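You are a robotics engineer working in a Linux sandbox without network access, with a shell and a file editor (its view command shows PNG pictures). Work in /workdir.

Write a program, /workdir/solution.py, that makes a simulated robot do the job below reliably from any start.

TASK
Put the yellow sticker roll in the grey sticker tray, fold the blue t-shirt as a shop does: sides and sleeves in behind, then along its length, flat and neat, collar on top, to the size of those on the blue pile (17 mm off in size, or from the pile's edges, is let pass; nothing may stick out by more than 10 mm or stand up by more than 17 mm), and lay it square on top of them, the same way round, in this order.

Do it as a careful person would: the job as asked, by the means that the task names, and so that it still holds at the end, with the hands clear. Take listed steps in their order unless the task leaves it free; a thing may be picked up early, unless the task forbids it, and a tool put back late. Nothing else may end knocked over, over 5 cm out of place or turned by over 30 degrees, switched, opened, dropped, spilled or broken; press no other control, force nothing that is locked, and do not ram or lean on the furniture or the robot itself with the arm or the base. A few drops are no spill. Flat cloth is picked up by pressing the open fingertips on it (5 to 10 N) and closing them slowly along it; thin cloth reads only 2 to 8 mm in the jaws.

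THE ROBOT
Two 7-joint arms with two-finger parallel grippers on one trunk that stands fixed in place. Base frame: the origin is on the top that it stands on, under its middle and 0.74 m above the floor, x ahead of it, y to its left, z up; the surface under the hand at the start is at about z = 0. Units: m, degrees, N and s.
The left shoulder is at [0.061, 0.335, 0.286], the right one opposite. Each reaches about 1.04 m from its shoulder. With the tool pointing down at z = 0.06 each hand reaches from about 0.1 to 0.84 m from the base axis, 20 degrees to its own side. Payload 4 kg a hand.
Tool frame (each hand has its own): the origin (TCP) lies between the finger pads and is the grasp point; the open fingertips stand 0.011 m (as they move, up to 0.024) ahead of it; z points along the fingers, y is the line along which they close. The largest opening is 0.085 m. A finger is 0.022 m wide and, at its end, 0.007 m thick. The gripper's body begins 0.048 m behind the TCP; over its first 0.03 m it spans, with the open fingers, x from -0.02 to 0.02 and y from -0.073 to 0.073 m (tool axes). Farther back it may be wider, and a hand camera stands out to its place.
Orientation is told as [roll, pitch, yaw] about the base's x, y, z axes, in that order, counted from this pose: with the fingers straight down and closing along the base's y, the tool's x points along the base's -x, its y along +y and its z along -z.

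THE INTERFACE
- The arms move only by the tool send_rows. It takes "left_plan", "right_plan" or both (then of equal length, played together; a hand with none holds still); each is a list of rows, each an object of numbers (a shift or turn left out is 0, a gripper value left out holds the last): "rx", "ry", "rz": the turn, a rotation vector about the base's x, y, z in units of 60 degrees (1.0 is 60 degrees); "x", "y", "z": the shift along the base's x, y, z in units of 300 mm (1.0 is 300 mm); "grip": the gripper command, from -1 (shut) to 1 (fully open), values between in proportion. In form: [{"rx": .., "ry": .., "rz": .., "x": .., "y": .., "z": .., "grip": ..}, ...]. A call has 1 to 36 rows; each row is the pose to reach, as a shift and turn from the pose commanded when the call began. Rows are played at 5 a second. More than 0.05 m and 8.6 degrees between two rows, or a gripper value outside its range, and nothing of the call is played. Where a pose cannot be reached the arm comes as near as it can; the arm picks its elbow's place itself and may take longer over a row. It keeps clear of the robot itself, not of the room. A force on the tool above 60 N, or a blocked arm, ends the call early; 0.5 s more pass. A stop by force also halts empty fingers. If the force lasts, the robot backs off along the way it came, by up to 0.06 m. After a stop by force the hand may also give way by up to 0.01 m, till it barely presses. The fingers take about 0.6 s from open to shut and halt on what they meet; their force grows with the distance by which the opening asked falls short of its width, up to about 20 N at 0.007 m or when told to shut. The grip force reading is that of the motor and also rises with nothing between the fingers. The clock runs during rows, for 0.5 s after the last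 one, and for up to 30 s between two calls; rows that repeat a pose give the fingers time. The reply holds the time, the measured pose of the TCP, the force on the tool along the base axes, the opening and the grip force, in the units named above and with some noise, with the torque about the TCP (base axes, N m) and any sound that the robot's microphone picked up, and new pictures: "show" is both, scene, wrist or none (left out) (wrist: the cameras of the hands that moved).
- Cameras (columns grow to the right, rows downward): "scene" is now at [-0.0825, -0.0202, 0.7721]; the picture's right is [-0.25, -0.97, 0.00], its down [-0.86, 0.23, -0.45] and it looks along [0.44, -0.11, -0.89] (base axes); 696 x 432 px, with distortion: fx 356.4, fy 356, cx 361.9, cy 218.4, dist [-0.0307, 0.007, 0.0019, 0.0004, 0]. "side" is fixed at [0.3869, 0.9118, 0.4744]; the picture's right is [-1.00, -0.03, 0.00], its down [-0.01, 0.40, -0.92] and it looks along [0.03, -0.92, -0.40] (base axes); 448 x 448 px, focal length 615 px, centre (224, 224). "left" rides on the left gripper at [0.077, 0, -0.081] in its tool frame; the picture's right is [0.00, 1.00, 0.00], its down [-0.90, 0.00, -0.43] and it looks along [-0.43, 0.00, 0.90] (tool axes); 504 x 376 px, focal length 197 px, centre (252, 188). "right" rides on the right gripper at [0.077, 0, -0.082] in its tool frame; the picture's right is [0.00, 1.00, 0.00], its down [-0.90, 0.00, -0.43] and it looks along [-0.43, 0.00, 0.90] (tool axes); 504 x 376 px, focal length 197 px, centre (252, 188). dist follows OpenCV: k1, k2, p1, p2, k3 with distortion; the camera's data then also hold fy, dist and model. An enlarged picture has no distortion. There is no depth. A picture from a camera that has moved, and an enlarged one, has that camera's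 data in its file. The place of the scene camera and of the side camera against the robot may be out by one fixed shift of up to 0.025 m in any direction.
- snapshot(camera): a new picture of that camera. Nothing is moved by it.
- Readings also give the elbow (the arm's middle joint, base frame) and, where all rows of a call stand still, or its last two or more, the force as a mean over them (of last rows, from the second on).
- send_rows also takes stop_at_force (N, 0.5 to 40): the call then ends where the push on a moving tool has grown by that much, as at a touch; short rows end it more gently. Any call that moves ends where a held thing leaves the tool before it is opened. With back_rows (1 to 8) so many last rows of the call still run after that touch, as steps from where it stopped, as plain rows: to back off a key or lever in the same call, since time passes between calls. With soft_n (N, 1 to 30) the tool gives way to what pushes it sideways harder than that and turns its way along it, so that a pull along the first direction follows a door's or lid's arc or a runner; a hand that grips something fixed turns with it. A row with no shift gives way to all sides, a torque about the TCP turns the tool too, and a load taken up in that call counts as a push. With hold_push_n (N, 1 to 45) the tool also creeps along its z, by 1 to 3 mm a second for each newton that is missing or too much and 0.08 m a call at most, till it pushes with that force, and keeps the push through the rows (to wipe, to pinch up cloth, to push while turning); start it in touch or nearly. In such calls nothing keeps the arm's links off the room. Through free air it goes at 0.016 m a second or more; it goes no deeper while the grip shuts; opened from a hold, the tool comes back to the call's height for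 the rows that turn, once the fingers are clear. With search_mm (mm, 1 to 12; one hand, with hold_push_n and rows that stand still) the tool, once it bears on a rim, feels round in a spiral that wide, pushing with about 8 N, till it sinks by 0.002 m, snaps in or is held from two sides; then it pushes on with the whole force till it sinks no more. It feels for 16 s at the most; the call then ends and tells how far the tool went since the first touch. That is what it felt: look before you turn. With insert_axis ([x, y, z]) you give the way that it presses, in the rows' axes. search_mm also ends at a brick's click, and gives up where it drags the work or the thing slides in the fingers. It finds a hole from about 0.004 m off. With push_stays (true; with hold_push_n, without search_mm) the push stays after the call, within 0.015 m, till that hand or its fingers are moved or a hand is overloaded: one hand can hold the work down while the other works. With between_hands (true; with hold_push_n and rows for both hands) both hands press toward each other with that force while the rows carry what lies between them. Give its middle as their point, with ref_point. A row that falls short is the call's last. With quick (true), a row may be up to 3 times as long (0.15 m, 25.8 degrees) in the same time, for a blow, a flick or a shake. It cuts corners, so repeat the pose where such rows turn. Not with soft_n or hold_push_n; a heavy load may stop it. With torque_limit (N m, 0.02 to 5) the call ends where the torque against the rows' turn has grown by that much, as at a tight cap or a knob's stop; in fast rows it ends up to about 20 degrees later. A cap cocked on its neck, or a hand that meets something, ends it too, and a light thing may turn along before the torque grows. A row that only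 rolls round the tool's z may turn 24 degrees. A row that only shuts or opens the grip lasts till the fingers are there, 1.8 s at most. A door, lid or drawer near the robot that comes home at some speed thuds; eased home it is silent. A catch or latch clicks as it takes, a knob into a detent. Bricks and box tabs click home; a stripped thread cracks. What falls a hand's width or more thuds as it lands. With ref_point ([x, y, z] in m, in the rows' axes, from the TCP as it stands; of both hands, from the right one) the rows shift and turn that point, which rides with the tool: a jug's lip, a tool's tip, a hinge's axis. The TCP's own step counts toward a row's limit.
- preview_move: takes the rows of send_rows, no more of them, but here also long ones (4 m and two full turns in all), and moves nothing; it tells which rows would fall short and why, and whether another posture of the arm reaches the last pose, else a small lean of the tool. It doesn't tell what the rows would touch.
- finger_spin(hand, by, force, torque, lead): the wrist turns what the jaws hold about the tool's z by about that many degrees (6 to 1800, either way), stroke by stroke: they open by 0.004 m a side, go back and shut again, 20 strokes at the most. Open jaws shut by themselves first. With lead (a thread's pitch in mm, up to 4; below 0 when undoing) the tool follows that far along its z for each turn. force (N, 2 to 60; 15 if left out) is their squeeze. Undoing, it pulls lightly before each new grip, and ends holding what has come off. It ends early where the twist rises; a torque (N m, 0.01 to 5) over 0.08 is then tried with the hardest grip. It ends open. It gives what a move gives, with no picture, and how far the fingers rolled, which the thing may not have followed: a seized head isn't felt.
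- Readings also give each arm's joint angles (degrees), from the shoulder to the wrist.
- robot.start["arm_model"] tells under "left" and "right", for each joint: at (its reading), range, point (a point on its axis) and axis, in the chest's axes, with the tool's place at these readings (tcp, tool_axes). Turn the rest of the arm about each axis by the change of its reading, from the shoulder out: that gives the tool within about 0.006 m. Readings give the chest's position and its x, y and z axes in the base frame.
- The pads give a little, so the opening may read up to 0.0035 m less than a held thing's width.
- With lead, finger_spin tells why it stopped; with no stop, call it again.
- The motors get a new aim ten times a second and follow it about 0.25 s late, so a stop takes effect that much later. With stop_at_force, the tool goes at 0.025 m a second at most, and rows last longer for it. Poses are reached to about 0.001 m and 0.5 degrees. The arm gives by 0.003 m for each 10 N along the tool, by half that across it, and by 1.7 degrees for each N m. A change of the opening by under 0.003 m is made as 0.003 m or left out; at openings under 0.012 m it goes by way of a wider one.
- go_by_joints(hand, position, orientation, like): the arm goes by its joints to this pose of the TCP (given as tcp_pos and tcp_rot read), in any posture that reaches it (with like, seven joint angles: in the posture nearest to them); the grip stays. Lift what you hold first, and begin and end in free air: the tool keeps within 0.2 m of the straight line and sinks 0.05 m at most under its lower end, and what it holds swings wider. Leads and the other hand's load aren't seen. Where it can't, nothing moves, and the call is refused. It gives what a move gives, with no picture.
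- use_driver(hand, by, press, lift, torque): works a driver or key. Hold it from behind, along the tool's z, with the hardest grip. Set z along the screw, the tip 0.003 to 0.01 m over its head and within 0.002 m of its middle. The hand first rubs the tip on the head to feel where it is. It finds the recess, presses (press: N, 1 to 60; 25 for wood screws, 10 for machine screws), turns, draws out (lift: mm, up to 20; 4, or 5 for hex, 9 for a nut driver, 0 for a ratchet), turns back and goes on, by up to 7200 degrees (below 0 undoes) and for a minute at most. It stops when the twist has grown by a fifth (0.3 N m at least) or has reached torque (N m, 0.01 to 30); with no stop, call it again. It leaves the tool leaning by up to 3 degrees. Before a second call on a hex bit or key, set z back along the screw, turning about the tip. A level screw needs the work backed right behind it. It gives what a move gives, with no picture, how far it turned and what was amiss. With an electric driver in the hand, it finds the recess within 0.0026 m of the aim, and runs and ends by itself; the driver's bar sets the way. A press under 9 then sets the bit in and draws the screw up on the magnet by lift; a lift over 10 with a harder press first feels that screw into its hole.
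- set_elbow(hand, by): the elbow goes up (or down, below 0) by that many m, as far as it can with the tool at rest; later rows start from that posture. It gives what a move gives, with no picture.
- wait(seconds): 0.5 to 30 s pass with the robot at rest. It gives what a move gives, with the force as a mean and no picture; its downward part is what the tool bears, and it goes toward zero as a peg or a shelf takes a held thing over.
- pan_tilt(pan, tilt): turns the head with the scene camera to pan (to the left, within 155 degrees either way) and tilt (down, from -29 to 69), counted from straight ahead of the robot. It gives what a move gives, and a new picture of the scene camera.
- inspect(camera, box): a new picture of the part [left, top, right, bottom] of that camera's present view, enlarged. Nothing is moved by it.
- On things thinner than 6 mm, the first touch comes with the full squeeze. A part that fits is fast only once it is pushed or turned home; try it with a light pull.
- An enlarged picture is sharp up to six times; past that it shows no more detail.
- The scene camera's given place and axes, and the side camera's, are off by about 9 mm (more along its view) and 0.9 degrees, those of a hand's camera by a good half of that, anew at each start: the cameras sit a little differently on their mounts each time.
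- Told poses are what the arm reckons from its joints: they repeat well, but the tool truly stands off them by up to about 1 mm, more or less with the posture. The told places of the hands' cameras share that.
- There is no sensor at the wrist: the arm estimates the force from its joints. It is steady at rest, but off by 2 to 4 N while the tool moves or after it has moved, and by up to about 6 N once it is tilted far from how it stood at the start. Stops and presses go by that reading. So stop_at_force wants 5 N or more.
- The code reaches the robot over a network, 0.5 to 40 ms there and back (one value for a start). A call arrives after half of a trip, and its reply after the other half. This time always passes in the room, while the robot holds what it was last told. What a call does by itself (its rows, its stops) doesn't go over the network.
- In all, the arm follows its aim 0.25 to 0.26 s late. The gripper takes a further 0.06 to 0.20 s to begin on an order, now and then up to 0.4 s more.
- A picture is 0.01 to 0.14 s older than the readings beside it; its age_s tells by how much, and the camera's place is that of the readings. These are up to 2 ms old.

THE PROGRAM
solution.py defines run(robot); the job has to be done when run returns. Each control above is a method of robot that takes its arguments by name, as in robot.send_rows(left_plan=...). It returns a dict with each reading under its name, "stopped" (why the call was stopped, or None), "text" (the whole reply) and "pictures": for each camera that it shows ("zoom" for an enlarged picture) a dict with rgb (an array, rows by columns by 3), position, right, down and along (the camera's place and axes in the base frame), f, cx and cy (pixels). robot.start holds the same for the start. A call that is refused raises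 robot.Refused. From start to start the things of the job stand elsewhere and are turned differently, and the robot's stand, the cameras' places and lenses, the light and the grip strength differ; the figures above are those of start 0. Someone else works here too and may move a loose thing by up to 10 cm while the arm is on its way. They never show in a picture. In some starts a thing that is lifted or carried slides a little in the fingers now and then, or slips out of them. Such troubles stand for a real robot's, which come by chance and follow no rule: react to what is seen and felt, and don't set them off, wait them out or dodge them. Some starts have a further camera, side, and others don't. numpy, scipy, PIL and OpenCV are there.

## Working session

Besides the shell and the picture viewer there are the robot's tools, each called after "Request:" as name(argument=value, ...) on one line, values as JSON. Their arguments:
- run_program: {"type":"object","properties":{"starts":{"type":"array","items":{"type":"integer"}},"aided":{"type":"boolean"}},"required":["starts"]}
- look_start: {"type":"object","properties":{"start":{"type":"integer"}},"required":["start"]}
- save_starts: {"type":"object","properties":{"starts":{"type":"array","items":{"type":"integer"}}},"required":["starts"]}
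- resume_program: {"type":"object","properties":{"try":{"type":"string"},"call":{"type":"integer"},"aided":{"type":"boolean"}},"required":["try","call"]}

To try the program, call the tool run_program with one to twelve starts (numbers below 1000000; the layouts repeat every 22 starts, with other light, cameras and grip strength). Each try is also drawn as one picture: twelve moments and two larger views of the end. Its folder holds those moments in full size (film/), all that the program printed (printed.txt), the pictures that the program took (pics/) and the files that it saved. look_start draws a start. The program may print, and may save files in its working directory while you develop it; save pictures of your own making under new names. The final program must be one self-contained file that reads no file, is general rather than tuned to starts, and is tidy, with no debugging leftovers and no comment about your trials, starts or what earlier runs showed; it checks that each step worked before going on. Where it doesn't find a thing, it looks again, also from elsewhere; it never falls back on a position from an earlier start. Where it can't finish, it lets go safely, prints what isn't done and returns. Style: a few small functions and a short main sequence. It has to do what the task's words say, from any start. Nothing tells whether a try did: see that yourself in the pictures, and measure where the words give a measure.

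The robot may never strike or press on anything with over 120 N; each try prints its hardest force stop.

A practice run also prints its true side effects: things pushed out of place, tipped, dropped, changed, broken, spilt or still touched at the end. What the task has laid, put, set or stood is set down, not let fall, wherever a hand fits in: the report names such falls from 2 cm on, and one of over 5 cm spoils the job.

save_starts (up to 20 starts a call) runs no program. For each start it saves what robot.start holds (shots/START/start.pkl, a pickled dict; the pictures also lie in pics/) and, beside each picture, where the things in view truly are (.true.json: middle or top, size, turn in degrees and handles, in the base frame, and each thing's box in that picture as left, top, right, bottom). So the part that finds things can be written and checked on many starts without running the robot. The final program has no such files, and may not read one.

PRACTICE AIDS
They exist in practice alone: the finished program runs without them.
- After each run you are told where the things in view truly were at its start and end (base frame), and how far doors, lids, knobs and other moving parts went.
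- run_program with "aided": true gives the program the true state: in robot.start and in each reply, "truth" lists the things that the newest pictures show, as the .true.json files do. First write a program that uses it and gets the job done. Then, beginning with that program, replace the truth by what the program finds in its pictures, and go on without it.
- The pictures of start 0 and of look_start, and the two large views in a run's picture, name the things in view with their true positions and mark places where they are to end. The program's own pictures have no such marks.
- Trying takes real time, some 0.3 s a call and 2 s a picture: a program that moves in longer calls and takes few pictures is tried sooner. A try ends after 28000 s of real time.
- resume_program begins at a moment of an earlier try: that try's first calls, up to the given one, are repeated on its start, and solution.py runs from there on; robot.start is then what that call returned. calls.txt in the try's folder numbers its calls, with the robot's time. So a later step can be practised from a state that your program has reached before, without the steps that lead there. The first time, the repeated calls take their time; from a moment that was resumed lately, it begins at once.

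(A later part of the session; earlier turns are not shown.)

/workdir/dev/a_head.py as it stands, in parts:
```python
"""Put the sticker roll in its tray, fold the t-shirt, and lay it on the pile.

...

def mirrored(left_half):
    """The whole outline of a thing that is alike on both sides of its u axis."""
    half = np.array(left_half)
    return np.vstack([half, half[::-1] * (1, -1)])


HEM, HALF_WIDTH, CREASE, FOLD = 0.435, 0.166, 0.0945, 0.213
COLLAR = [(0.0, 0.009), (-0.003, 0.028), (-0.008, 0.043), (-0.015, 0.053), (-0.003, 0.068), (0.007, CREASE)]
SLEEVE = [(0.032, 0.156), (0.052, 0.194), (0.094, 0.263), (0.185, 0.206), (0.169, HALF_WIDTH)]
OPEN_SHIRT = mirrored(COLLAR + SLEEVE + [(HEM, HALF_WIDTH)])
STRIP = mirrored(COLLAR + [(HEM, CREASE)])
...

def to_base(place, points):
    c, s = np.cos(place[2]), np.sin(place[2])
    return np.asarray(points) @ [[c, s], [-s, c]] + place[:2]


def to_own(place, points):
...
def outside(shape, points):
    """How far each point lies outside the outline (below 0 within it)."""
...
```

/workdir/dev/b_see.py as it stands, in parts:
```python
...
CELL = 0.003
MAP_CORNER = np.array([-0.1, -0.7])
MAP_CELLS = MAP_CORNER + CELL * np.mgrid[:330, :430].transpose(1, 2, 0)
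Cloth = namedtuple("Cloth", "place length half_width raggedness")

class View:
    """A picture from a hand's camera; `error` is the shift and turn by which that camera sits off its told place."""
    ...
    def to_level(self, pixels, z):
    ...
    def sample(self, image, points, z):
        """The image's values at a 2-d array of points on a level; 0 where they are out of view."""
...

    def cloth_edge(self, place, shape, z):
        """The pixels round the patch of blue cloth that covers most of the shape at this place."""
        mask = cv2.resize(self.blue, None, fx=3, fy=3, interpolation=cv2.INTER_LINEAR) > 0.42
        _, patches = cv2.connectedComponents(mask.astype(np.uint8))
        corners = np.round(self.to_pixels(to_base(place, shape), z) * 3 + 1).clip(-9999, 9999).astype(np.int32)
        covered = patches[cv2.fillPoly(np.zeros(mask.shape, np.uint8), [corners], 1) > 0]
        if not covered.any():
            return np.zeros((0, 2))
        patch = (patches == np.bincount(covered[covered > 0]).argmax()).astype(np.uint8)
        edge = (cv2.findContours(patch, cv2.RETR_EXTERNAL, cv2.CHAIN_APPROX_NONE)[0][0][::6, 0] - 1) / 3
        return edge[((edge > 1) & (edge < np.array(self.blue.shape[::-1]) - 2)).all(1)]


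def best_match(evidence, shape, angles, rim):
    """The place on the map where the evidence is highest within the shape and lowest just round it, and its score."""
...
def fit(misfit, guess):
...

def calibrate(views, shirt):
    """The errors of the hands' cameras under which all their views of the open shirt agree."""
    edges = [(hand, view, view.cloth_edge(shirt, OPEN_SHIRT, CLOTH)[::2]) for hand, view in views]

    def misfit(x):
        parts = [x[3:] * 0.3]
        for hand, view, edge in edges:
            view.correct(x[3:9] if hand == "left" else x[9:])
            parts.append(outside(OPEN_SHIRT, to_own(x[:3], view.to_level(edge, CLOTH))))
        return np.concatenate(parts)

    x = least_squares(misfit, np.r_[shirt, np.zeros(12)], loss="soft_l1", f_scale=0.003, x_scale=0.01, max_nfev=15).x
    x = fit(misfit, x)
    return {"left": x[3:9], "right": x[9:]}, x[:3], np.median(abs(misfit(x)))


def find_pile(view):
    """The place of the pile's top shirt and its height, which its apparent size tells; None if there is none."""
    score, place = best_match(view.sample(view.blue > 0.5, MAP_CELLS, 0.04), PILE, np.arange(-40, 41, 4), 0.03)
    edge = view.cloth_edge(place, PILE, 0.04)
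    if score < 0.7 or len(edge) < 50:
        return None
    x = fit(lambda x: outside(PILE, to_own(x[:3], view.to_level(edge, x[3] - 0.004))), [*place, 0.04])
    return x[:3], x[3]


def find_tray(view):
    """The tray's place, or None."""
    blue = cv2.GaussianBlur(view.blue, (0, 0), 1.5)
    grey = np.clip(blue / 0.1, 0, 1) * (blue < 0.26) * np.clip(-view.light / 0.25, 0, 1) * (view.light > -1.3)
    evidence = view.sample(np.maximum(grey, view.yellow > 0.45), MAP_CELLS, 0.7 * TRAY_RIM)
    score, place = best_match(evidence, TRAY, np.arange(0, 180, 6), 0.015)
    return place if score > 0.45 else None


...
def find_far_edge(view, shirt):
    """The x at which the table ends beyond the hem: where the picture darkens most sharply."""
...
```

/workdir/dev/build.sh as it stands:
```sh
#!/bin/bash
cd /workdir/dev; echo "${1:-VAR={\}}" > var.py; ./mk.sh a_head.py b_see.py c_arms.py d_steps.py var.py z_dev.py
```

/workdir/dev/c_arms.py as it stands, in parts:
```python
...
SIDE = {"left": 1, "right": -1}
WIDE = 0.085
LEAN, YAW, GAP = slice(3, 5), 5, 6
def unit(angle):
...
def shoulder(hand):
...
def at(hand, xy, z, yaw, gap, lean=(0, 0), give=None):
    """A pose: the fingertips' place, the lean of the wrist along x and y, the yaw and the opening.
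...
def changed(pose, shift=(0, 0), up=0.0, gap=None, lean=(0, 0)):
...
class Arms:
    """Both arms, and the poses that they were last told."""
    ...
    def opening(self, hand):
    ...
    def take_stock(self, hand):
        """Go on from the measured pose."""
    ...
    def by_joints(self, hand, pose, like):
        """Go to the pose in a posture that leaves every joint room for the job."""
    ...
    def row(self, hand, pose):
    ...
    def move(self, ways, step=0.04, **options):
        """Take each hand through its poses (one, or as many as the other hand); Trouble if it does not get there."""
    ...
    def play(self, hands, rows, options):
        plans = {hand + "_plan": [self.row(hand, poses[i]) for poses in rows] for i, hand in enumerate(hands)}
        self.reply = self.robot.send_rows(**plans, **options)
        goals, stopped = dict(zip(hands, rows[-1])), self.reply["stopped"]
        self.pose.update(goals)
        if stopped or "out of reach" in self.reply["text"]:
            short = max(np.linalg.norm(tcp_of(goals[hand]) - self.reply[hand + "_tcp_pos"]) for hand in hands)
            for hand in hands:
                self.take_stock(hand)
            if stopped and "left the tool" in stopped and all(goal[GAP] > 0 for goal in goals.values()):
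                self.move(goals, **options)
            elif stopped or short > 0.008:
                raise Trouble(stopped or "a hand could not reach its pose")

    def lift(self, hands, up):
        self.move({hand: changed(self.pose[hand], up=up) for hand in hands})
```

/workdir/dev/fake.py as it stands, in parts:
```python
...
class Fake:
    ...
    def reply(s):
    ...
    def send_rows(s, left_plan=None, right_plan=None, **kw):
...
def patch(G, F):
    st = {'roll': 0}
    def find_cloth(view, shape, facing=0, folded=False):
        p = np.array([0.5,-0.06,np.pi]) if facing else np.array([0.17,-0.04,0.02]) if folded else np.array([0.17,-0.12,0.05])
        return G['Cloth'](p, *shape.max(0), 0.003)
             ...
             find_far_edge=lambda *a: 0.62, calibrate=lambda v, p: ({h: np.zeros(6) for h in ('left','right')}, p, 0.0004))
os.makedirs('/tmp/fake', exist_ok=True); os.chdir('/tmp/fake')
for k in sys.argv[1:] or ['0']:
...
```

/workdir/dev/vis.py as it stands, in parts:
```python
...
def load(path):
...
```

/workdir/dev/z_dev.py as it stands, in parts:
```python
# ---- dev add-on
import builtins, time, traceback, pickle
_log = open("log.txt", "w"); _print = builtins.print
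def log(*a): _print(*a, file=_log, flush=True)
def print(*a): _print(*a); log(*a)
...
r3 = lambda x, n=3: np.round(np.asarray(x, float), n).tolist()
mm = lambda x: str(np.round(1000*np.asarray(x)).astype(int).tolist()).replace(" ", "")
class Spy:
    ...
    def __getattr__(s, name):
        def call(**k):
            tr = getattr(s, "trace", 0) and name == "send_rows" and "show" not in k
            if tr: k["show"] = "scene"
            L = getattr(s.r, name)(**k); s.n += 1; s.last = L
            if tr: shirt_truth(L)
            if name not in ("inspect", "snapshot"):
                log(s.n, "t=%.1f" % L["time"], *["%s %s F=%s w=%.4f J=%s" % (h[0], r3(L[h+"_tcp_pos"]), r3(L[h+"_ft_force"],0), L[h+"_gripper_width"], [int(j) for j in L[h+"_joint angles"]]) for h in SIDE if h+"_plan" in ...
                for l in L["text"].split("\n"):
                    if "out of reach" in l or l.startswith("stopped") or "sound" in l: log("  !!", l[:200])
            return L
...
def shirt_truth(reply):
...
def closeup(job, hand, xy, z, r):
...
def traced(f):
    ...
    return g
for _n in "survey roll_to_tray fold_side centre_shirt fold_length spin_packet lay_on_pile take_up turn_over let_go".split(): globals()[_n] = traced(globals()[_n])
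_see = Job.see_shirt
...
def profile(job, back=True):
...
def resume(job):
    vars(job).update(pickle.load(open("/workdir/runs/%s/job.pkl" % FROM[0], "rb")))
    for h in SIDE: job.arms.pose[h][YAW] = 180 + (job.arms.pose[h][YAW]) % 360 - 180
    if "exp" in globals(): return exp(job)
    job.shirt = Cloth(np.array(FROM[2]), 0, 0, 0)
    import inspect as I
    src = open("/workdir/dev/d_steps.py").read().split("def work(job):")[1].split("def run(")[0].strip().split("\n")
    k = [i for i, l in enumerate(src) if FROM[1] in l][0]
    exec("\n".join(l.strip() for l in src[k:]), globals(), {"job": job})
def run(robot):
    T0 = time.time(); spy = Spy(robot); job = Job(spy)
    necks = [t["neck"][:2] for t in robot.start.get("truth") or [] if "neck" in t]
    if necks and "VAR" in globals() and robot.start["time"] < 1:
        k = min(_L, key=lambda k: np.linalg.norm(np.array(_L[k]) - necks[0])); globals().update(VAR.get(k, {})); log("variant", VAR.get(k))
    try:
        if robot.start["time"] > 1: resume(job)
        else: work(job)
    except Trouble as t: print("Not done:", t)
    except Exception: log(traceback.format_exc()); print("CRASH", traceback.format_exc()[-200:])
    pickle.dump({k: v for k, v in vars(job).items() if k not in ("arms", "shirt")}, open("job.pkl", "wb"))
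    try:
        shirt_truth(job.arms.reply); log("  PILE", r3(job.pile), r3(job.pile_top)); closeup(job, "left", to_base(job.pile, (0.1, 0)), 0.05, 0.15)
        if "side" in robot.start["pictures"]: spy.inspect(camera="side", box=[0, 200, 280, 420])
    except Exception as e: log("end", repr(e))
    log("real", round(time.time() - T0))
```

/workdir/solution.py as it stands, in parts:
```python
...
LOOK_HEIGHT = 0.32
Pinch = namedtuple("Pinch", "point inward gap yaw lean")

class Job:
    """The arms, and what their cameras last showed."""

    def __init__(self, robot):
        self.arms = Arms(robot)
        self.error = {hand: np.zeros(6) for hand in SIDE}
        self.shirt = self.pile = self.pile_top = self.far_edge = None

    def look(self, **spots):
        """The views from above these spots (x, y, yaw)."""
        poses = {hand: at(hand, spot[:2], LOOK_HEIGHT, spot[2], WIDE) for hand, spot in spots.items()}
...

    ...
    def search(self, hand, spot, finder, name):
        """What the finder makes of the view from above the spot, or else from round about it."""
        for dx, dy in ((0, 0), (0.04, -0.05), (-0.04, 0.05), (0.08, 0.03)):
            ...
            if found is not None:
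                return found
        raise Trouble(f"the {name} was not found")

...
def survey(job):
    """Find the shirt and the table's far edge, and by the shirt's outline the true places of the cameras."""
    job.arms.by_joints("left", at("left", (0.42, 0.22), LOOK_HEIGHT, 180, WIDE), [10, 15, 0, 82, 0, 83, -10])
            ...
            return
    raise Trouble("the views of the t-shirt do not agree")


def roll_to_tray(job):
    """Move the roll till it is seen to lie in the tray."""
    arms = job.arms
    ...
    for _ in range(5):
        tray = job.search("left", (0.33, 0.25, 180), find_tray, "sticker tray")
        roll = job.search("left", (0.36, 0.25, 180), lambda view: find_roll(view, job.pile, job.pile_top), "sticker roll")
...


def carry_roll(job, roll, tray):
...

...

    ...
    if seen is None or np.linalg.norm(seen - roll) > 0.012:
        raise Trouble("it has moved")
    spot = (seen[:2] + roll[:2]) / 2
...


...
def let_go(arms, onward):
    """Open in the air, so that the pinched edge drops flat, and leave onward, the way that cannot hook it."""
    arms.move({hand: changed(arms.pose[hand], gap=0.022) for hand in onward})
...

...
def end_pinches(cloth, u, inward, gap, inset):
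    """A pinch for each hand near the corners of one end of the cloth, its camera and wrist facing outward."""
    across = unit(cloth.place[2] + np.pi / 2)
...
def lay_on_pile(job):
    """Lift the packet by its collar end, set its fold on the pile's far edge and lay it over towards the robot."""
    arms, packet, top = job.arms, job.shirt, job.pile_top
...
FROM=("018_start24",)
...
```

View /workdir/pics/m.png

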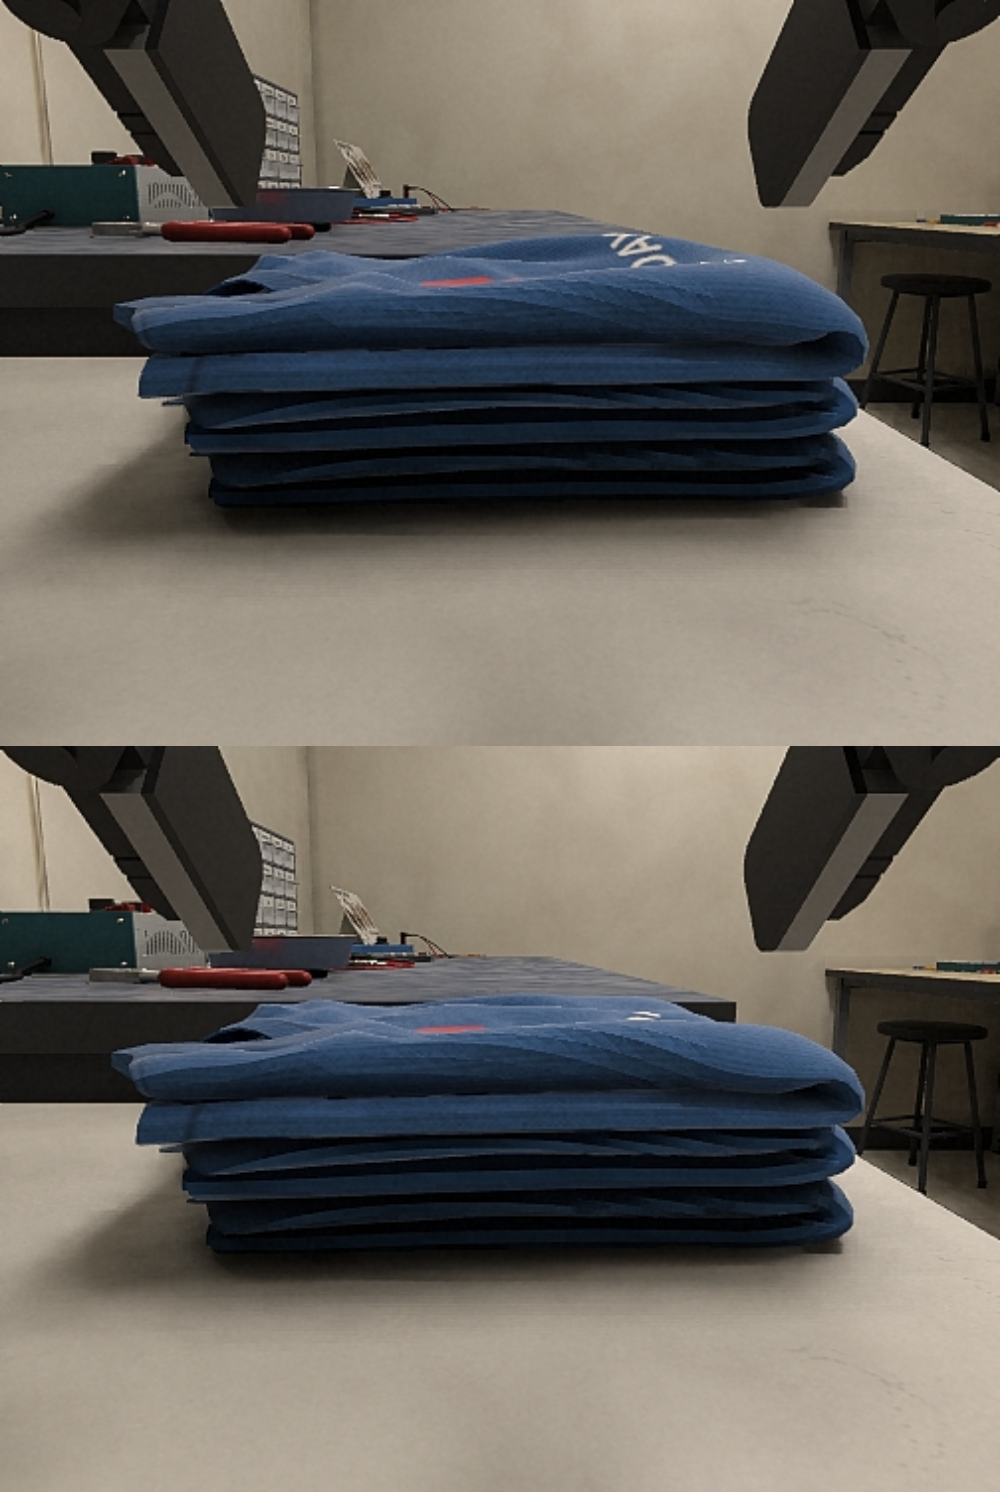

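```bash
cd /workdir/dev && python3 - <<'E'
def sub(f,a,b):
    s=open(f).read(); assert s.count(a)==1,(f,a,s.count(a)); open(f,'w').write(s.replace(a,b))
# ---- head
s=open('a_head.py').read()
a=s.index('HEM, HALF_WIDTH'); b=s.index('def to_base')
s=s[:a]+'''HEM, HALF_WIDTH = 0.435, 0.166          # the open shirt: from neck to hem, from middle to side seam
FOLD, CREASE = 0.213, 0.0945            # a shirt of the pile: from neck to fold, from middle to side
COLLAR_TIPS = 0.015                     # they stand out beyond the neck
CLOTH, TRAY_RIM, TRAY_FLOOR, ROLL_HEIGHT = 0.003, 0.022, 0.004, 0.024
LET_PASS = 0.017

SHOULDER = [(0.0, 0.009), (-0.003, 0.028), (-0.008, 0.043), (-COLLAR_TIPS, 0.053), (-0.003, 0.068), (0.007, CREASE)]
SLEEVE = [(0.032, 0.156), (0.052, 0.194), (0.094, 0.263), (0.185, 0.206), (0.169, HALF_WIDTH)]
OPEN_SIDE, FOLDED_SIDE = SHOULDER + SLEEVE + [(HEM, HALF_WIDTH)], SHOULDER + [(HEM, CREASE)]
PILE = joined([(0.002, 0.009), (-0.001, 0.028), (-0.009, 0.049), (0.002, 0.063), (0.013, 0.087), (0.098, 0.088),
               (0.193, 0.082), (0.204, 0.074), (0.208, 0.01)])
TRAY = joined([(-0.065, 0.05), (0.065, 0.05)])

# The forms that the shirt goes through: its outline, its rough angle, and whether its size is to be measured.
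Form = namedtuple("Form", "shape facing measured")
OPEN = Form(joined(OPEN_SIDE), 0, False)
HALF_FOLDED = Form(joined(FOLDED_SIDE, OPEN_SIDE), 0, False)
STRIP = Form(joined(FOLDED_SIDE), 0, True)
PACKET = Form(joined(SHOULDER + [(0.225, CREASE)]), 0, True)
SPUN = PACKET._replace(facing=180)


class Trouble(Exception):
    """A step did not go as it should."""


class Missed(Trouble):
    """The fingers do not hold what they should."""


'''+s[b:]
a=s.index('def mirrored'); b=s.index('HEM, HALF_WIDTH')
s=s[:a]+'''def joined(left, right=None):
    """An outline from its two halves, each given as a left half; one will do where they are alike."""
    return np.vstack([left, np.array(right or left)[::-1] * (1, -1)])


'''+s[b:]
open('a_head.py','w').write(s)
# ---- see
sub('b_see.py','Cloth = namedtuple("Cloth", "place length half_width raggedness")','Cloth = namedtuple("Cloth", "form place length half_width outline raggedness")')
sub('b_see.py','''    def cloth_edge(self''','''    def cloth_map(self, z, without):
        """Where on the map there is blue cloth, but for what lies within the outline `without`."""
        cloth = self.sample(self.blue > 0.5, MAP_CELLS, z)
        return cloth if without is None else cv2.fillPoly(cloth, [np.int32((without - MAP_CORNER) / CELL)[:, ::-1]], 0)

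    def cloth_edge(self''')
s=open('b_see.py').read()
a=s.index('def find_cloth'); b=s.index('def calibrate')
s=s[:a]+'''def find_shirt(view, form, pile_outline=None):
    """The shirt in this form, or None."""
    z = 2 * CLOTH if form.measured else CLOTH
    score, place = best_match(view.cloth_map(z, pile_outline), form.shape, form.facing + np.arange(-40, 41, 4), 0.03)
    outline = view.to_level(view.cloth_edge(place, form.shape, z), z)
    if score < 0.55 or len(outline) < 50:
        return None
    size = form.shape.max(0)

    def misfit(x):
        return outside(form.shape * (1 + form.measured * x[3:] / size), to_own(x[:3], outline))

    x = fit(misfit, [*place, 0, 0])
    return Cloth(form, x[:3], *(size + form.measured * x[3:]), outline, np.percentile(abs(misfit(x)), 98))


'''+s[b:]
s=s.replace('OPEN_SHIRT','OPEN.shape')
s=s.replace('def find_pile(view):','def find_pile(view, shirt_outline):').replace('view.sample(view.blue > 0.5, MAP_CELLS, 0.04), PILE','view.cloth_map(0.04, shirt_outline), PILE')
s=s.replace('''def find_tray(view):''','''def overhang(view, pile, top):
    """How far the cloth on the pile stands out beyond its collar end, its far end, its right and its left."""
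    edge = to_own(pile, view.to_level(view.cloth_edge(pile, PILE, top), top + 0.01))
    (near, right), (far, left) = edge.min(0), edge.max(0)
    return np.array([-near - COLLAR_TIPS, far - FOLD, -right - CREASE, left - CREASE])


def find_tray(view):''')
open('b_see.py','w').write(s)
# ---- arms
sub('c_arms.py','''                raise Trouble(stopped or "a hand could not reach its pose")
''','''                raise Trouble(stopped or "a hand could not reach its pose")

    def touch(self, hand, depth, force):
        """Lower the hand by this depth at most, till it presses with that force."""
        goal = changed(self.pose[hand], up=-depth)
        rows = np.linspace(self.pose[hand], goal, int(depth / 0.005) + 2)[1:]
        self.reply = self.robot.send_rows(**{hand + "_plan": [self.row(hand, pose) for pose in rows]}, stop_at_force=force)
        self.pose[hand] = goal
        if self.reply["stopped"]:
            self.take_stock(hand)
''')
sub('c_arms.py','''            if stopped and "left the tool" in stopped and all(goal[GAP] > 0 for goal in goals.values()):
                self.move(goals, **options)
            elif''','''            if stopped and "left the tool" in stopped:
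                if any(goal[GAP] == 0 for goal in goals.values()):
                    raise Missed("it slipped out of the fingers")
                self.move(goals, **options)
            elif''')
s=open('c_arms.py').read().rstrip()+'''

    def set_gap(self, hands, gap):
        self.move({hand: changed(self.pose[hand], gap=gap) for hand in hands})

    def check_hold(self, hands, least):
        if min(self.opening(hand) for hand in hands) < least:
            raise Missed("the fingers are empty")


'''
open('c_arms.py','w').write(s)
E
cat > d_steps.py <<'E'
# ---------------------------------------------------------------- looking about

LOOK_HEIGHT = 0.32


class Job:
    """The arms, and what their cameras last showed."""

    def __init__(self, robot):
        self.arms = Arms(robot)
        self.error = {hand: np.zeros(6) for hand in SIDE}
        self.shirt = self.pile = self.pile_top = self.far_edge = None
        self.misses = 0

    def look(self, **spots):
        """The views from above these spots (x, y, yaw)."""
        poses = {hand: at(hand, spot[:2], LOOK_HEIGHT, spot[2], WIDE) for hand, spot in spots.items()}
        self.arms.move({hand: [pose, pose] for hand, pose in poses.items()}, show="wrist")
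        return {hand: self.view(hand) for hand in spots}

    def view(self, hand):
        return View(self.arms.reply["pictures"][hand], self.error[hand])

    def search(self, hand, spot, finder, name):
        """What the finder makes of the view from above the spot, or else from round about it."""
        for dx, dy in ((0, 0), (0.04, -0.05), (-0.04, 0.05), (0.08, 0.03)):
            found = finder(self.look(**{hand: (spot[0] + dx, spot[1] + dy, spot[2])})[hand])
            if found is not None:
                return found
        raise Trouble(f"the {name} was not found")

    def park(self, hand):
        xy, yaw = ((0.42, 0.24), 270) if hand == "left" else ((0.40, -0.27), 135)
        self.arms.move({hand: at(hand, xy, 0.26, yaw, WIDE)})

    def see_shirt(self, *forms):
        """Find the shirt, in whichever of these forms fits best."""
        def best(view):
            found = [find_shirt(view, form, to_base(self.pile, PILE)) for form in forms]
            return min(filter(None, found), key=lambda shirt: shirt.raggedness, default=None)

        self.park("left")
        x, y = to_base(self.shirt.place, (forms[0].shape.min(0) + forms[0].shape.max(0)) / 2)
        self.shirt = self.search("right", (x, y + 0.02, 90), best, "t-shirt")

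    def over_pile(self):
        x, y = (0.47, 0.24) if self.pile is None else to_base(self.pile, (FOLD / 2, 0))
        return x, y - 0.05, 270

    def see_pile(self):
        self.pile, self.pile_top = self.search("left", self.over_pile(), lambda view: find_pile(view, self.shirt.outline), "pile")

    def room_by_pile(self):
        """The y up to which the table is free."""
        return to_base(self.pile, PILE)[:, 1].min() - 0.01


def survey(job):
    """Find the shirt and the table's far edge, and by the shirt's outline the true places of the cameras."""
    job.arms.by_joints("left", at("left", (0.42, 0.22), LOOK_HEIGHT, 180, WIDE), [10, 15, 0, 82, 0, 83, -10])
    job.arms.by_joints("right", at("right", (0.42, -0.15), LOOK_HEIGHT, 180, WIDE), [25, 18, 0, 80, 0, 82, -25])
    for _ in range(3):
        shirt = job.search("right", (0.42, -0.15, 180), lambda view: find_shirt(view, OPEN), "t-shirt")
        x, y = to_base(shirt.place, (HEM / 2, 0))
        first = job.look(left=(0.42, 0.2, 180), right=(x + 0.04, y, 180))
        second = job.look(left=(0.40, 0.2, 270), right=(x, y - 0.03, 90))
        error, place, misfit = calibrate([*first.items(), *second.items()], shirt.place)
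        if misfit < 0.0012:
            job.error, job.shirt = error, shirt._replace(place=place)
            job.far_edge = find_far_edge(job.view("right"), place)
            return
    raise Trouble("the views of the t-shirt do not agree")


# ---------------------------------------------------------------- the sticker roll

def roll_to_tray(job):
    """Move the roll till it is seen to lie in the tray."""
    job.park("right")
    for _ in range(6):
        job.see_pile()
        tray = job.search("left", (0.33, 0.25, 180), find_tray, "sticker tray")
        roll = job.search("left", (0.36, 0.25, 180), lambda view: find_roll(view, job.pile, job.pile_top), "sticker roll")
        if outside(TRAY, to_own(tray, roll[:2]))[0] < -0.025:
            return
        try:
            carry_roll(job, roll, tray)
        except Missed as missed:
            print(f"The sticker roll: {missed}; trying again.")
        job.arms.set_gap(["left"], max(job.arms.pose["left"][GAP], 0.066))
        job.arms.lift(["left"], 0.06)
    raise Trouble("the sticker roll would not go into the tray")


def carry_roll(job, roll, tray):
    """Grip the roll, carry it low to the tray and set it down; back to where it was if the tray's rim is in the way."""
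    arms, base = job.arms, roll[2] - ROLL_HEIGHT / 2
    lean = max(np.linalg.norm(at("left", xy, 0.02, 0, 0)[LEAN]) for xy in (roll[:2], tray[:2])) + 3

    def round_roll(xy, bottom, gap, shut=False):
        """The pose with the roll's middle between the pads, if its bottom is at that height."""
        bearing = np.arctan2(*(xy - shoulder("left")[:2])[::-1])
        tips = xy - 0.004 * np.sin(np.radians(lean)) * unit(bearing)
        pose = at("left", tips, bottom + 0.008, 180 + np.degrees(bearing), gap, lean * unit(bearing))
        return changed(pose, gap=0 if shut else gap)

    arms.move({"left": [round_roll(roll[:2], base + 0.05, WIDE)] * 2}, show="wrist")
    seen = find_roll(job.view("left"), job.pile, job.pile_top)
    if seen is None or np.linalg.norm(seen - roll) > 0.012:
        raise Missed("it has moved")
    spot = (seen[:2] + roll[:2]) / 2
    arms.move({"left": [round_roll(spot, base, gap) for gap in (0.08, 0.065, 0.052)]}, step=0.025)
    arms.set_gap(["left"], 0)
    arms.check_hold(["left"], 0.015)
    clear = max(base + 0.006, TRAY_RIM + 0.012)
    way = [round_roll(xy, z, 0.052, shut=True) for xy, z in ((spot, base), (spot, clear), (tray[:2], clear))]
    arms.move({"left": way[1:]}, step=0.03)
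    arms.check_hold(["left"], 0.015)
    arms.touch("left", clear + 0.004, 7)
    if way[-1][2] - arms.pose["left"][2] < clear - 0.015:
        arms.move({"left": way[::-1]}, step=0.03)


# ---------------------------------------------------------------- handling cloth

# The inner finger stands on `point`; the outer one starts `gap` away, at the cloth's edge, and closes `inward`.
Pinch = namedtuple("Pinch", "point inward gap yaw lean")
EMPTY = 0.001


def pinch_pose(hand, pinch, gap, z, tilt=0.0, onward=0.0):
    """The pose that keeps the inner finger on the pinch's point, or that far inward of it, whatever the opening."""
    centre = pinch.point + pinch.inward * (onward - max(gap, 0.006) / 2)
    across = np.array([-pinch.inward[1], pinch.inward[0]])
    pose = at(hand, centre, z, pinch.yaw, gap, pinch.lean - tilt * pinch.inward, give=across)
    return changed(pose, up=0.008 * abs(np.sin(np.radians(pose[LEAN] @ across))))


def end_pinches(place, u, v, inward, gap):
    """A pinch for each hand near the corners of one end of the cloth, its camera and wrist facing outward."""
    leftward = np.sign(np.cos(place[2]))
    across = leftward * unit(place[2] + np.pi / 2)
    yaw = np.degrees(np.arctan2(across[1], across[0]))
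    return {hand: Pinch(to_base(place, (u, side * leftward * v)), inward * unit(place[2]), gap, yaw + 90 + 90 * side, 4 * side * across)
            for hand, side in SIDE.items()}


def take_up(job, pinches, z, least, step=0.0):
    """Press the open fingers on the cloth, draw the outer one in, and lift a little to see that the hold lasts.

    The inner finger stands `step` higher than the outer one.  After each miss the fingers press harder."""
    def poses(hand, stages):
        return [pinch_pose(hand, pinches[hand], gap, z + up - 0.0006 * job.misses, np.degrees(step / (max(gap, 0.018) + 0.007)))
                for gap, up in stages]

    first = next(iter(pinches))
    job.arms.move({first: poses(first, [(pinches[first].gap, 0.12)])})
    job.arms.move({hand: poses(hand, [(pinch.gap, up) for up in (0.07, 0.02, 0.008, 0)]) for hand, pinch in pinches.items()})
    job.arms.move({hand: poses(hand, [(gap, 0) for gap in (*np.linspace(pinch.gap, 0.014, 5)[1:], 0)]) for hand, pinch in pinches.items()})
    job.arms.check_hold(pinches, least)
    job.arms.move({hand: changed(job.arms.pose[hand], 0.004 * pinch.inward, 0.015) for hand, pinch in pinches.items()})
    job.arms.check_hold(pinches, least)


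def let_go(arms, onward):
    """Open in the air, so that the pinched edge drops flat, and leave onward, the way that cannot hook it."""
    arms.set_gap(onward, 0.022)
    arms.move({hand: [changed(arms.pose[hand], way * far, up, 0.045, -way * lean)
                      for far, up, lean in ((0.014, 0, 0), (0.035, 0.008, 5), (0.04, 0.05, 14))] for hand, way in onward.items()})


def turn_over(arms, pinches, reaches, heights):
    """Swing the pinched edge over a crease that lies `reach` inward of each pinch, and drop it from that height."""
    def arc(hand):
        reach, height = reaches[hand], heights[hand]
        span = reach + np.sqrt(reach ** 2 - (height - 0.012) ** 2) - 0.003
        return [pinch_pose(hand, pinches[hand], 0, 0.003 + 0.7 * reach * np.sin(np.pi * t) + (height - 0.003) * t, onward=span * t)
                for t in np.linspace(0, 1, 3 + int(max(reaches.values()) / 0.013))[2:]]

    arms.move({hand: arc(hand) for hand in pinches})
    let_go(arms, {hand: pinch.inward for hand, pinch in pinches.items()})


def slide(job, goal, presses, z, gap, pivot=(0, 0)):
    """Press on the shirt at these spots (u, v, yaw) and slide it to the goal, turning it about the pivot."""
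    start, end = (np.array([*to_base(place, pivot), place[2]]) for place in (job.shirt.place, goal))

    def poses(hand, stages):
        *spot, yaw = presses[hand]
        places = [(start + (end - start) * t, up) for t, up in stages]
        return [at(hand, to_base(place, np.subtract(spot, pivot)), z + up, yaw + np.degrees(place[2]), gap) for place, up in places]

    job.arms.move({hand: poses(hand, [(0, up) for up in (0.07, 0.02, 0.008, 0, 0)]) for hand in presses})
    job.arms.move({hand: poses(hand, [(1, 0), (1, 0)]) for hand in presses}, step=0.018)
    job.arms.lift(presses, 0.07)
    job.shirt = job.shirt._replace(place=goal)


# ---------------------------------------------------------------- the shirt

SLEEVE_PINCH, SIDE_PINCH = (0.102, 0.234, 0.026, 0.035), (0.395, 0.139, 0.030, 0.024)
HEM_MARGIN, HEM_HEIGHT, HEM_INSET, FOLD_AT = 0.030, 0.04, 0.025, 0.227
OVERLAP, NECK_OUT, NECK_INSET, DROP, LAY_SHORT, LAY_FAR = 0.018, 0.004, 0.022, 0.05, 0.0, 0.02


def fold_side(job, near, far):
    """Fold in the side of the near hand, which takes the sleeve while the far one takes the hem."""
    place, side = job.shirt.place, SIDE[near]
    inward, yaw = unit(place[2] - side * np.pi / 2), 180 + np.degrees(place[2])
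    pinches, reaches, heights = {}, {}, {}
    for hand, (u, v, gap, height) in ((near, SLEEVE_PINCH), (far, SIDE_PINCH)):
        point = to_base(place, (u, side * v))
        if outside(job.shirt.outline, point)[0] < 0:
            pinches[hand], reaches[hand], heights[hand] = Pinch(point, inward, gap, yaw, np.zeros(2)), v - CREASE, height
    if not pinches:
        raise Trouble(f"the {near} side of the t-shirt lies awry")
    take_up(job, pinches, 0.0, EMPTY)
    turn_over(job.arms, pinches, reaches, heights)


def fold_left(job):
    fold_side(job, "left", "right")


def fold_right(job):
    """Slide the shirt to where both hands reach all of it, and fold its right side in."""
    goal = np.array([min(0.175, job.far_edge - HEM - 0.012), min(-0.03, job.room_by_pile() - CREASE - 0.025), 0])
    for _ in range(3):
        if (abs(job.shirt.place - goal) < (0.015, 0.02, 0.08)).all():
            return fold_side(job, "right", "left")
        job.arms.move({"right": at("right", to_base(job.shirt.place, (0.36, 0.05)), 0.15, 180, 0.02)})
        slide(job, goal, {"left": (0.09, 0.06, 180), "right": (0.33, 0.05, 180)}, 0.002, 0.02)
        job.see_shirt(HALF_FOLDED)
    raise Trouble("the t-shirt does not slide")


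def fold_length(job):
    """Bring the hem up to a little short of the collar."""
    strip, u = job.shirt, job.shirt.length - HEM_MARGIN
    pinches = end_pinches(strip.place, u, strip.half_width - HEM_INSET, -1, HEM_MARGIN + 0.004)
    take_up(job, dict(reversed(pinches.items())), 0.0005, EMPTY)
    turn_over(job.arms, pinches, dict.fromkeys(SIDE, u - FOLD_AT - 0.003), dict.fromkeys(SIDE, HEM_HEIGHT))


def spin(job):
    """Spin the packet half round under one hand, into the open; the cloth lags, so the hand turns a little more."""
    middle, angle = (job.shirt.length / 2, 0), np.radians(-188)
    centre = (0.40, min(-0.06, job.room_by_pile() - 0.17))
    job.park("right")
    slide(job, np.array([*(centre - middle[0] * unit(angle)), angle]), {"left": (*middle, 270)}, 0.006, 0.08, middle)


def lay_on_pile(job):
    """Lift the packet by its collar end, set its fold on the pile's far edge and lay it over towards the robot."""
    job.see_pile()
    arms, packet, top = job.arms, job.shirt, job.pile_top
    hem = 2 * packet.length + 0.012 - HEM
    u, v = max(hem + OVERLAP, 0.04), packet.half_width - NECK_INSET
    pinches = end_pinches(packet.place, u, v, 1, u + NECK_OUT)
    take_up(job, dict(reversed(pinches.items())), 0.0025, 0.003, step=0.005)
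    length, quarter = packet.length - u + 0.008, np.linspace(0, np.pi / 2, 12)[1:]
    arms.move({hand: [pinch_pose(hand, pinch, 0, 0.003 + (length + top + 0.025) * np.sin(a), 11 * np.cos(a), 0.1 * (1 - np.cos(a)))
                      for a in quarter] for hand, pinch in pinches.items()})
    arms.check_hold(SIDE, EMPTY)
    landing = end_pinches(job.pile, (FOLD + packet.length) / 2 + LAY_FAR + 0.01, v, -1, 0)
    run = np.sqrt(length ** 2 - (DROP - 0.018) ** 2) - LAY_SHORT + 0.01
    arms.move({hand: [pinch_pose(hand, pinch, 0, top + length + up, -25) for up in (0.025, 0)] for hand, pinch in landing.items()}, step=0.03)
    arms.move({hand: [pinch_pose(hand, pinch, 0, top + DROP + (length - DROP) * abs(np.cos(a)) ** 1.15,
                                 -25 * (1 - a / quarter[-1]), run * np.sin(a) ** 1.15) for a in quarter] for hand, pinch in landing.items()})
    let_go(arms, {hand: pinch.inward for hand, pinch in landing.items()})
    job.park("right")


def pat_flat(job):
    """Press the shirt down on the pile, from its fold to its shoulders."""
    for u, v in ((0.185, -0.047), (0.185, 0.047), (0.135, 0.047), (0.135, -0.047), (0.08, -0.047), (0.08, 0.047)):
        pose = at("left", to_base(job.pile, (u, v)), job.pile_top + 0.02, 180 + np.degrees(job.pile[2]), 0.04)
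        job.arms.move({"left": [changed(pose, up=0.04), pose]})
        job.arms.touch("left", 0.024, 6)
        job.arms.move({"left": changed(pose, up=0.04)})


def check_on_pile(job):
    beyond = overhang(job.look(left=job.over_pile())["left"], job.pile, job.pile_top)
    if beyond.max() > LET_PASS:
        raise Trouble(f"the t-shirt stands out {1000 * beyond.max():.0f} mm beyond the pile")


# ---------------------------------------------------------------- the job

def withdraw(arms):
    """Set down whatever the hands hold, open them and raise them."""
    holding = [hand for hand in SIDE if arms.pose[hand][GAP] == 0]
    if holding:
        arms.move({hand: changed(arms.pose[hand], up=min(0.07 - arms.pose[hand][2], 0)) for hand in holding})
        arms.set_gap(holding, 0.06 if max(map(arms.opening, holding)) > 0.02 else 0.03)
    arms.move({hand: changed(arms.pose[hand], up=max(0.1 - arms.pose[hand][2], 0)) for hand in SIDE})


def advance(job, step, result=None):
    """Do a step on the shirt till it is seen in the resulting form."""
    before = job.shirt.form
    for job.misses in range(4):
        try:
            step(job)
            if result is None:
                return
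        except Missed as missed:
            print(f"The t-shirt: {missed}; trying again.")
            withdraw(job.arms)
        job.see_shirt(*filter(None, (result, before) if result is not SPUN else (result,)))
        if job.shirt.raggedness < 0.02 and job.shirt.form is result:
            return
        if job.shirt.raggedness > 0.02 and before.measured:
            break
    raise Trouble(f"the step {step.__name__} left the t-shirt out of shape")


def work(job):
    survey(job)
    roll_to_tray(job)
    job.see_shirt(OPEN)
    advance(job, fold_left, HALF_FOLDED)
    advance(job, fold_right, STRIP)
    advance(job, fold_length, PACKET)
    advance(job, spin, SPUN)
    advance(job, lay_on_pile)
    pat_flat(job)
    check_on_pile(job)


def run(robot):
    job = Job(robot)
    try:
        work(job)
    except (Trouble, robot.Refused) as trouble:
        print("Not done:", trouble)
        withdraw(job.arms)
E
python3 - <<'E'
import os; os.chdir('/workdir/dev')
def sub(f,a,b):
    s=open(f).read(); assert s.count(a)==1,(f,a,s.count(a)); open(f,'w').write(s.replace(a,b))
s=open('z_dev.py').read()
a=s.index('for _n in "survey'); b=s.index('_lay = ')
s=s[:a]+'''for _n in "survey roll_to_tray fold_left fold_right fold_length spin lay_on_pile pat_flat".split(): globals()[_n] = functools.wraps(globals()[_n])(traced(globals()[_n]))
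_see = Job.see_shirt
def _see2(job, *forms):
    try: _see(job, *forms)
    finally:
        c = job.shirt; shape = c.form.shape; name = [k for k in "OPEN HALF_FOLDED STRIP PACKET SPUN".split() if globals()[k] is c.form][0]
        log("  SEEN", name, mm(c.place[:2]), round(np.degrees(c.place[2]),1), r3([c.length, c.half_width, c.raggedness],4)); shirt_truth(job.arms.reply)
        if c.form in () or name in ("STRIP", "SPUN"): closeup(job, "right", to_base(c.place, (shape.min(0)+shape.max(0))/2), 0, (shape.max(0)-shape.min(0))/2+0.025)
Job.see_shirt = _see2
_over = overhang
def overhang(*a):
    r = _over(*a); log("  OVERHANG", mm(r)); return r
'''+s[b:]
s=s.replace('import builtins,','import functools, builtins,')
s=s.replace('job.shirt = Cloth(np.array(FROM[2]), 0, 0, 0)','job.shirt = Cloth(None, np.array(FROM[2]), 0, 0, None, 0); job.see_shirt(globals()[FROM[3]])')
s=s.replace('''            if tr: shirt_truth(L)
''','''            if tr: shirt_truth(L)
            s.elbow = min(getattr(s, "elbow", (0, 0)) if "elbow" in vars(s) else (0, 0), (round(L["right_elbow"][1], 3), s.n))
''').replace('getattr(s, "trace", 0)','vars(s).get("trace", 0)')
s=s.replace('''    except Trouble as t: print("Not done:", t)
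''','''    except Trouble as t: print("Not done:", t); withdraw(job.arms)
''')
s=s.replace('''        if "side" in robot.start["pictures"]: spy.inspect(camera="side", box=[0, 200, 280, 420])
''','''        log("  ELBOW", spy.elbow)
        for t in job.arms.reply.get("truth") or []:
            if t["name"] == "folded blue t-shirt": log("  PILETRUE", json.dumps(t))
        if globals().get("PROFILE"): profile(job)
''').replace('import functools,','import json, functools,')
open('z_dev.py','w').write(s)
s=open('fake.py').read()
a=s.index('    def find_cloth'); b=s.index('os.makedirs')
s=s[:a]+'''    def find_shirt(view, form, without=None):
        st['n'] = st.get('n', 0) + 1
        p = np.array([0.5,-0.06,np.pi]) if form.facing else np.array([0.17,-0.04,0.02]) if form.measured or st['n'] > 4 else np.array([0.17,-0.12,0.05])
        return G['Cloth'](form, p, *form.shape.max(0), G['to_base'](p, form.shape), 0.003)
    def find_roll(*a):
        st['roll'] += 1; return np.array([0.53,0.25,0.054]) if st['roll'] < 3 else np.array([0.2,0.25,0.012])
    G.update(find_shirt=find_shirt, find_roll=find_roll, find_tray=lambda v: np.array([0.2,0.25,1.]), find_pile=lambda *a: (np.array([0.41,0.28,0.05]), 0.042),
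             overhang=lambda *a: np.zeros(4), find_far_edge=lambda *a: 0.62, calibrate=lambda v, p: ({h: np.zeros(6) for h in ('left','right')}, p, 0.0004))
'''+s[b:]
open('fake.py','w').write(s)
E
cd /workdir; dev/build.sh 'PROFILE=1' && python3 dev/fake.py 0 && tail -5 /tmp/fake/log.txt | cut -c1-200; python3 - <<'E'
import sys,pickle,json,cv2,numpy as np,glob,time,os
os.chdir('/tmp/fake'); G={}; exec(open('/workdir/solution.py').read(),G)
def pic(f):
    d=json.load(open(f[:-4]+'.json')); d={k:(np.array(v) if isinstance(v,list) else v) for k,v in d.items()}; d['rgb']=cv2.imread(f)[...,::-1]; return d
for run in ('018_start24','018_start32','017_start24','018_start23'):
    J=pickle.load(open(f'/workdir/runs/{run}/job.pkl','rb'))
    R=sorted(glob.glob(f'/workdir/runs/{run}/pics/*right.png')); L=sorted(glob.glob(f'/workdir/runs/{run}/pics/*left.png'))
    out=G['to_base'](J['pile'],G['PILE']) if run[-2:]!='23' else None
    for f in R[-6:]:
        v=G['View'](pic(f),J['error']['right']); t=time.time()
        r={n:G['find_shirt'](v,G[n],out) for n in 'OPEN HALF_FOLDED STRIP PACKET SPUN'.split()}
        print(run,os.path.basename(f),{n:(round(c.raggedness,4),round(c.length,3)) for n,c in r.items() if c},round(time.time()-t,1))
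    if out is not None: print(G['overhang'](G['View'](pic(L[-1]),J['error']['left']),J['pile'],J['pile_top']))
    else: print(G['find_pile'](G['View'](pic(L[-2]),J['error']['left']),r['SPUN'].outline))
E
```

```text
ok
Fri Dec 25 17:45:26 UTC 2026
dry run 0 calls 97 time 188
  PILETRUE {"name": "folded blue t-shirt", "centre": [0.511, 0.251, 0.01], "size": [0.189, 0.229, 0.021], "yaw": 93.0, "tilt": 0, "foot_top_z": [-0.002, 0.022], "box": [162, 129, 236, 207]}
94 t=184.1 r [0.51, 0.117, 0.106] F=[0.0, 0.0, 0.0] w=0.0850 J=[24, 25, -14, 79, 6, 76, 140]
96 t=185.2 r [0.51, 0.117, 0.206] F=[0.0, 0.0, 0.0] w=0.0850 J=[24, 25, -14, 79, 6, 76, 140]
97 t=187.9 r [0.4, -0.27, 0.27] F=[0.0, 0.0, 0.0] w=0.0850 J=[24, 25, -14, 79, 6, 76, 140]
real 0
018_start24 024_right.png {'OPEN': (np.float64(0.0013), np.float64(0.435)), 'HALF_FOLDED': (np.float64(0.1515), np.float64(0.435)), 'STRIP': (np.float64(0.0785), np.float64(0.412))} 0.7
018_start24 032_right.png {'OPEN': (np.float64(0.0843), np.float64(0.435)), 'HALF_FOLDED': (np.float64(0.0031), np.float64(0.435)), 'STRIP': (np.float64(0.0831), np.float64(0.431))} 0.7
018_start24 038_right.png {'OPEN': (np.float64(0.0836), np.float64(0.435)), 'HALF_FOLDED': (np.float64(0.0027), np.float64(0.435)), 'STRIP': (np.float64(0.0836), np.float64(0.429))} 0.7
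018_start24 046_right.png {'HALF_FOLDED': (np.float64(0.0858), np.float64(0.435)), 'STRIP': (np.float64(0.0031), np.float64(0.432)), 'PACKET': (np.float64(0.0065), np.float64(0.431)), 'SPUN': (np.float64(0.0127), np.float64(0.431))} 0.7
018_start24 055_right.png {'PACKET': (np.float64(0.0046), np.float64(0.227)), 'SPUN': (np.float64(0.0106), np.float64(0.227))} 0.6
018_start24 062_right.png {'PACKET': (np.float64(0.0107), np.float64(0.229)), 'SPUN': (np.float64(0.005), np.float64(0.229))} 0.6
[ 0.00769949 -0.01050162 -0.00031117  0.00041549]
018_start32 024_right.png {'OPEN': (np.float64(0.0012), np.float64(0.435)), 'HALF_FOLDED': (np.float64(0.1519), np.float64(0.435)), 'STRIP': (np.float64(0.0791), np.float64(0.434))} 0.7
018_start32 032_right.png {'OPEN': (np.float64(0.0848), np.float64(0.435)), 'HALF_FOLDED': (np.float64(0.0053), np.float64(0.435)), 'STRIP': (np.float64(0.0838), np.float64(0.431))} 0.7
018_start32 038_right.png {'OPEN': (np.float64(0.0837), np.float64(0.435)), 'HALF_FOLDED': (np.float64(0.0036), np.float64(0.435)), 'STRIP': (np.float64(0.0839), np.float64(0.429))} 0.7
018_start32 046_right.png {'HALF_FOLDED': (np.float64(0.087), np.float64(0.435)), 'STRIP': (np.float64(0.0031), np.float64(0.433)), 'PACKET': (np.float64(0.0061), np.float64(0.431)), 'SPUN': (np.float64(0.0132), np.float64(0.431))} 0.7
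018_start32 055_right.png {'PACKET': (np.float64(0.0037), np.float64(0.219)), 'SPUN': (np.float64(0.0108), np.float64(0.219))} 0.6
018_start32 062_right.png {'PACKET': (np.float64(0.0108), np.float64(0.22)), 'SPUN': (np.float64(0.0057), np.float64(0.221))} 0.6
[ 0.01381318 -0.01025322 -0.00431244  0.01402498]
017_start24 027_right.png {'OPEN': (np.float64(0.0012), np.float64(0.435)), 'HALF_FOLDED': (np.float64(0.1519), np.float64(0.435)), 'STRIP': (np.float64(0.0789), np.float64(0.434))} 0.7
017_start24 038_right.png {'OPEN': (np.float64(0.0837), np.float64(0.435)), 'HALF_FOLDED': (np.float64(0.0033), np.float64(0.435)), 'STRIP': (np.float64(0.0823), np.float64(0.43))} 0.7
017_start24 047_right.png {'OPEN': (np.float64(0.0835), np.float64(0.435)), 'HALF_FOLDED': (np.float64(0.0031), np.float64(0.435)), 'STRIP': (np.float64(0.0831), np.float64(0.431))} 0.7
017_start24 058_right.png {'HALF_FOLDED': (np.float64(0.0848), np.float64(0.435)), 'STRIP': (np.float64(0.0042), np.float64(0.432)), 'PACKET': (np.float64(0.0062), np.float64(0.43)), 'SPUN': (np.float64(0.0133), np.float64(0.431))} 0.7
017_start24 070_right.png {'PACKET': (np.float64(0.0043), np.float64(0.217)), 'SPUN': (np.float64(0.0107), np.float64(0.217))} 0.6
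017_start24 079_right.png {'PACKET': (np.float64(0.0108), np.float64(0.219)), 'SPUN': (np.float64(0.0046), np.float64(0.218))} 0.6
[ 0.01262332 -0.00989718 -0.00328915  0.00891149]
018_start23 024_right.png {'OPEN': (np.float64(0.0013), np.float64(0.435)), 'HALF_FOLDED': (np.float64(0.1517), np.float64(0.435)), 'STRIP': (np.float64(0.079), np.float64(0.433)), 'PACKET': (np.float64(0.0098), np.float64(0.223)), 'SPUN': (np.float64(0.0104), np.float64(0.22))} 0.8
018_start23 032_right.png {'OPEN': (np.float64(0.0829), np.float64(0.435)), 'HALF_FOLDED': (np.float64(0.0022), np.float64(0.435)), 'STRIP': (np.float64(0.0844), np.float64(0.431)), 'PACKET': (np.float64(0.0124), np.float64(0.222)), 'SPUN': (np.float64(0.0183), np.float64(0.216))} 0.7
018_start23 038_right.png {'OPEN': (np.float64(0.082), np.float64(0.435)), 'HALF_FOLDED': (np.float64(0.0019), np.float64(0.435)), 'STRIP': (np.float64(0.084), np.float64(0.429)), 'PACKET': (np.float64(0.0081), np.float64(0.222)), 'SPUN': (np.float64(0.008), np.float64(0.22))} 0.7
018_start23 046_right.png {'HALF_FOLDED': (np.float64(0.0853), np.float64(0.435)), 'STRIP': (np.float64(0.0032), np.float64(0.432)), 'PACKET': (np.float64(0.0073), np.float64(0.223)), 'SPUN': (np.float64(0.0084), np.float64(0.222))} 0.6
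018_start23 055_right.png {'PACKET': (np.float64(0.0038), np.float64(0.22)), 'SPUN': (np.float64(0.0113), np.float64(0.22))} 0.6
018_start23 062_right.png {'PACKET': (np.float64(0.0109), np.float64(0.221)), 'SPUN': (np.float64(0.0046), np.float64(0.221))} 0.6
(array([0.35094133, 0.27174808, 0.13466396]), np.float64(0.040647935746566395))
```

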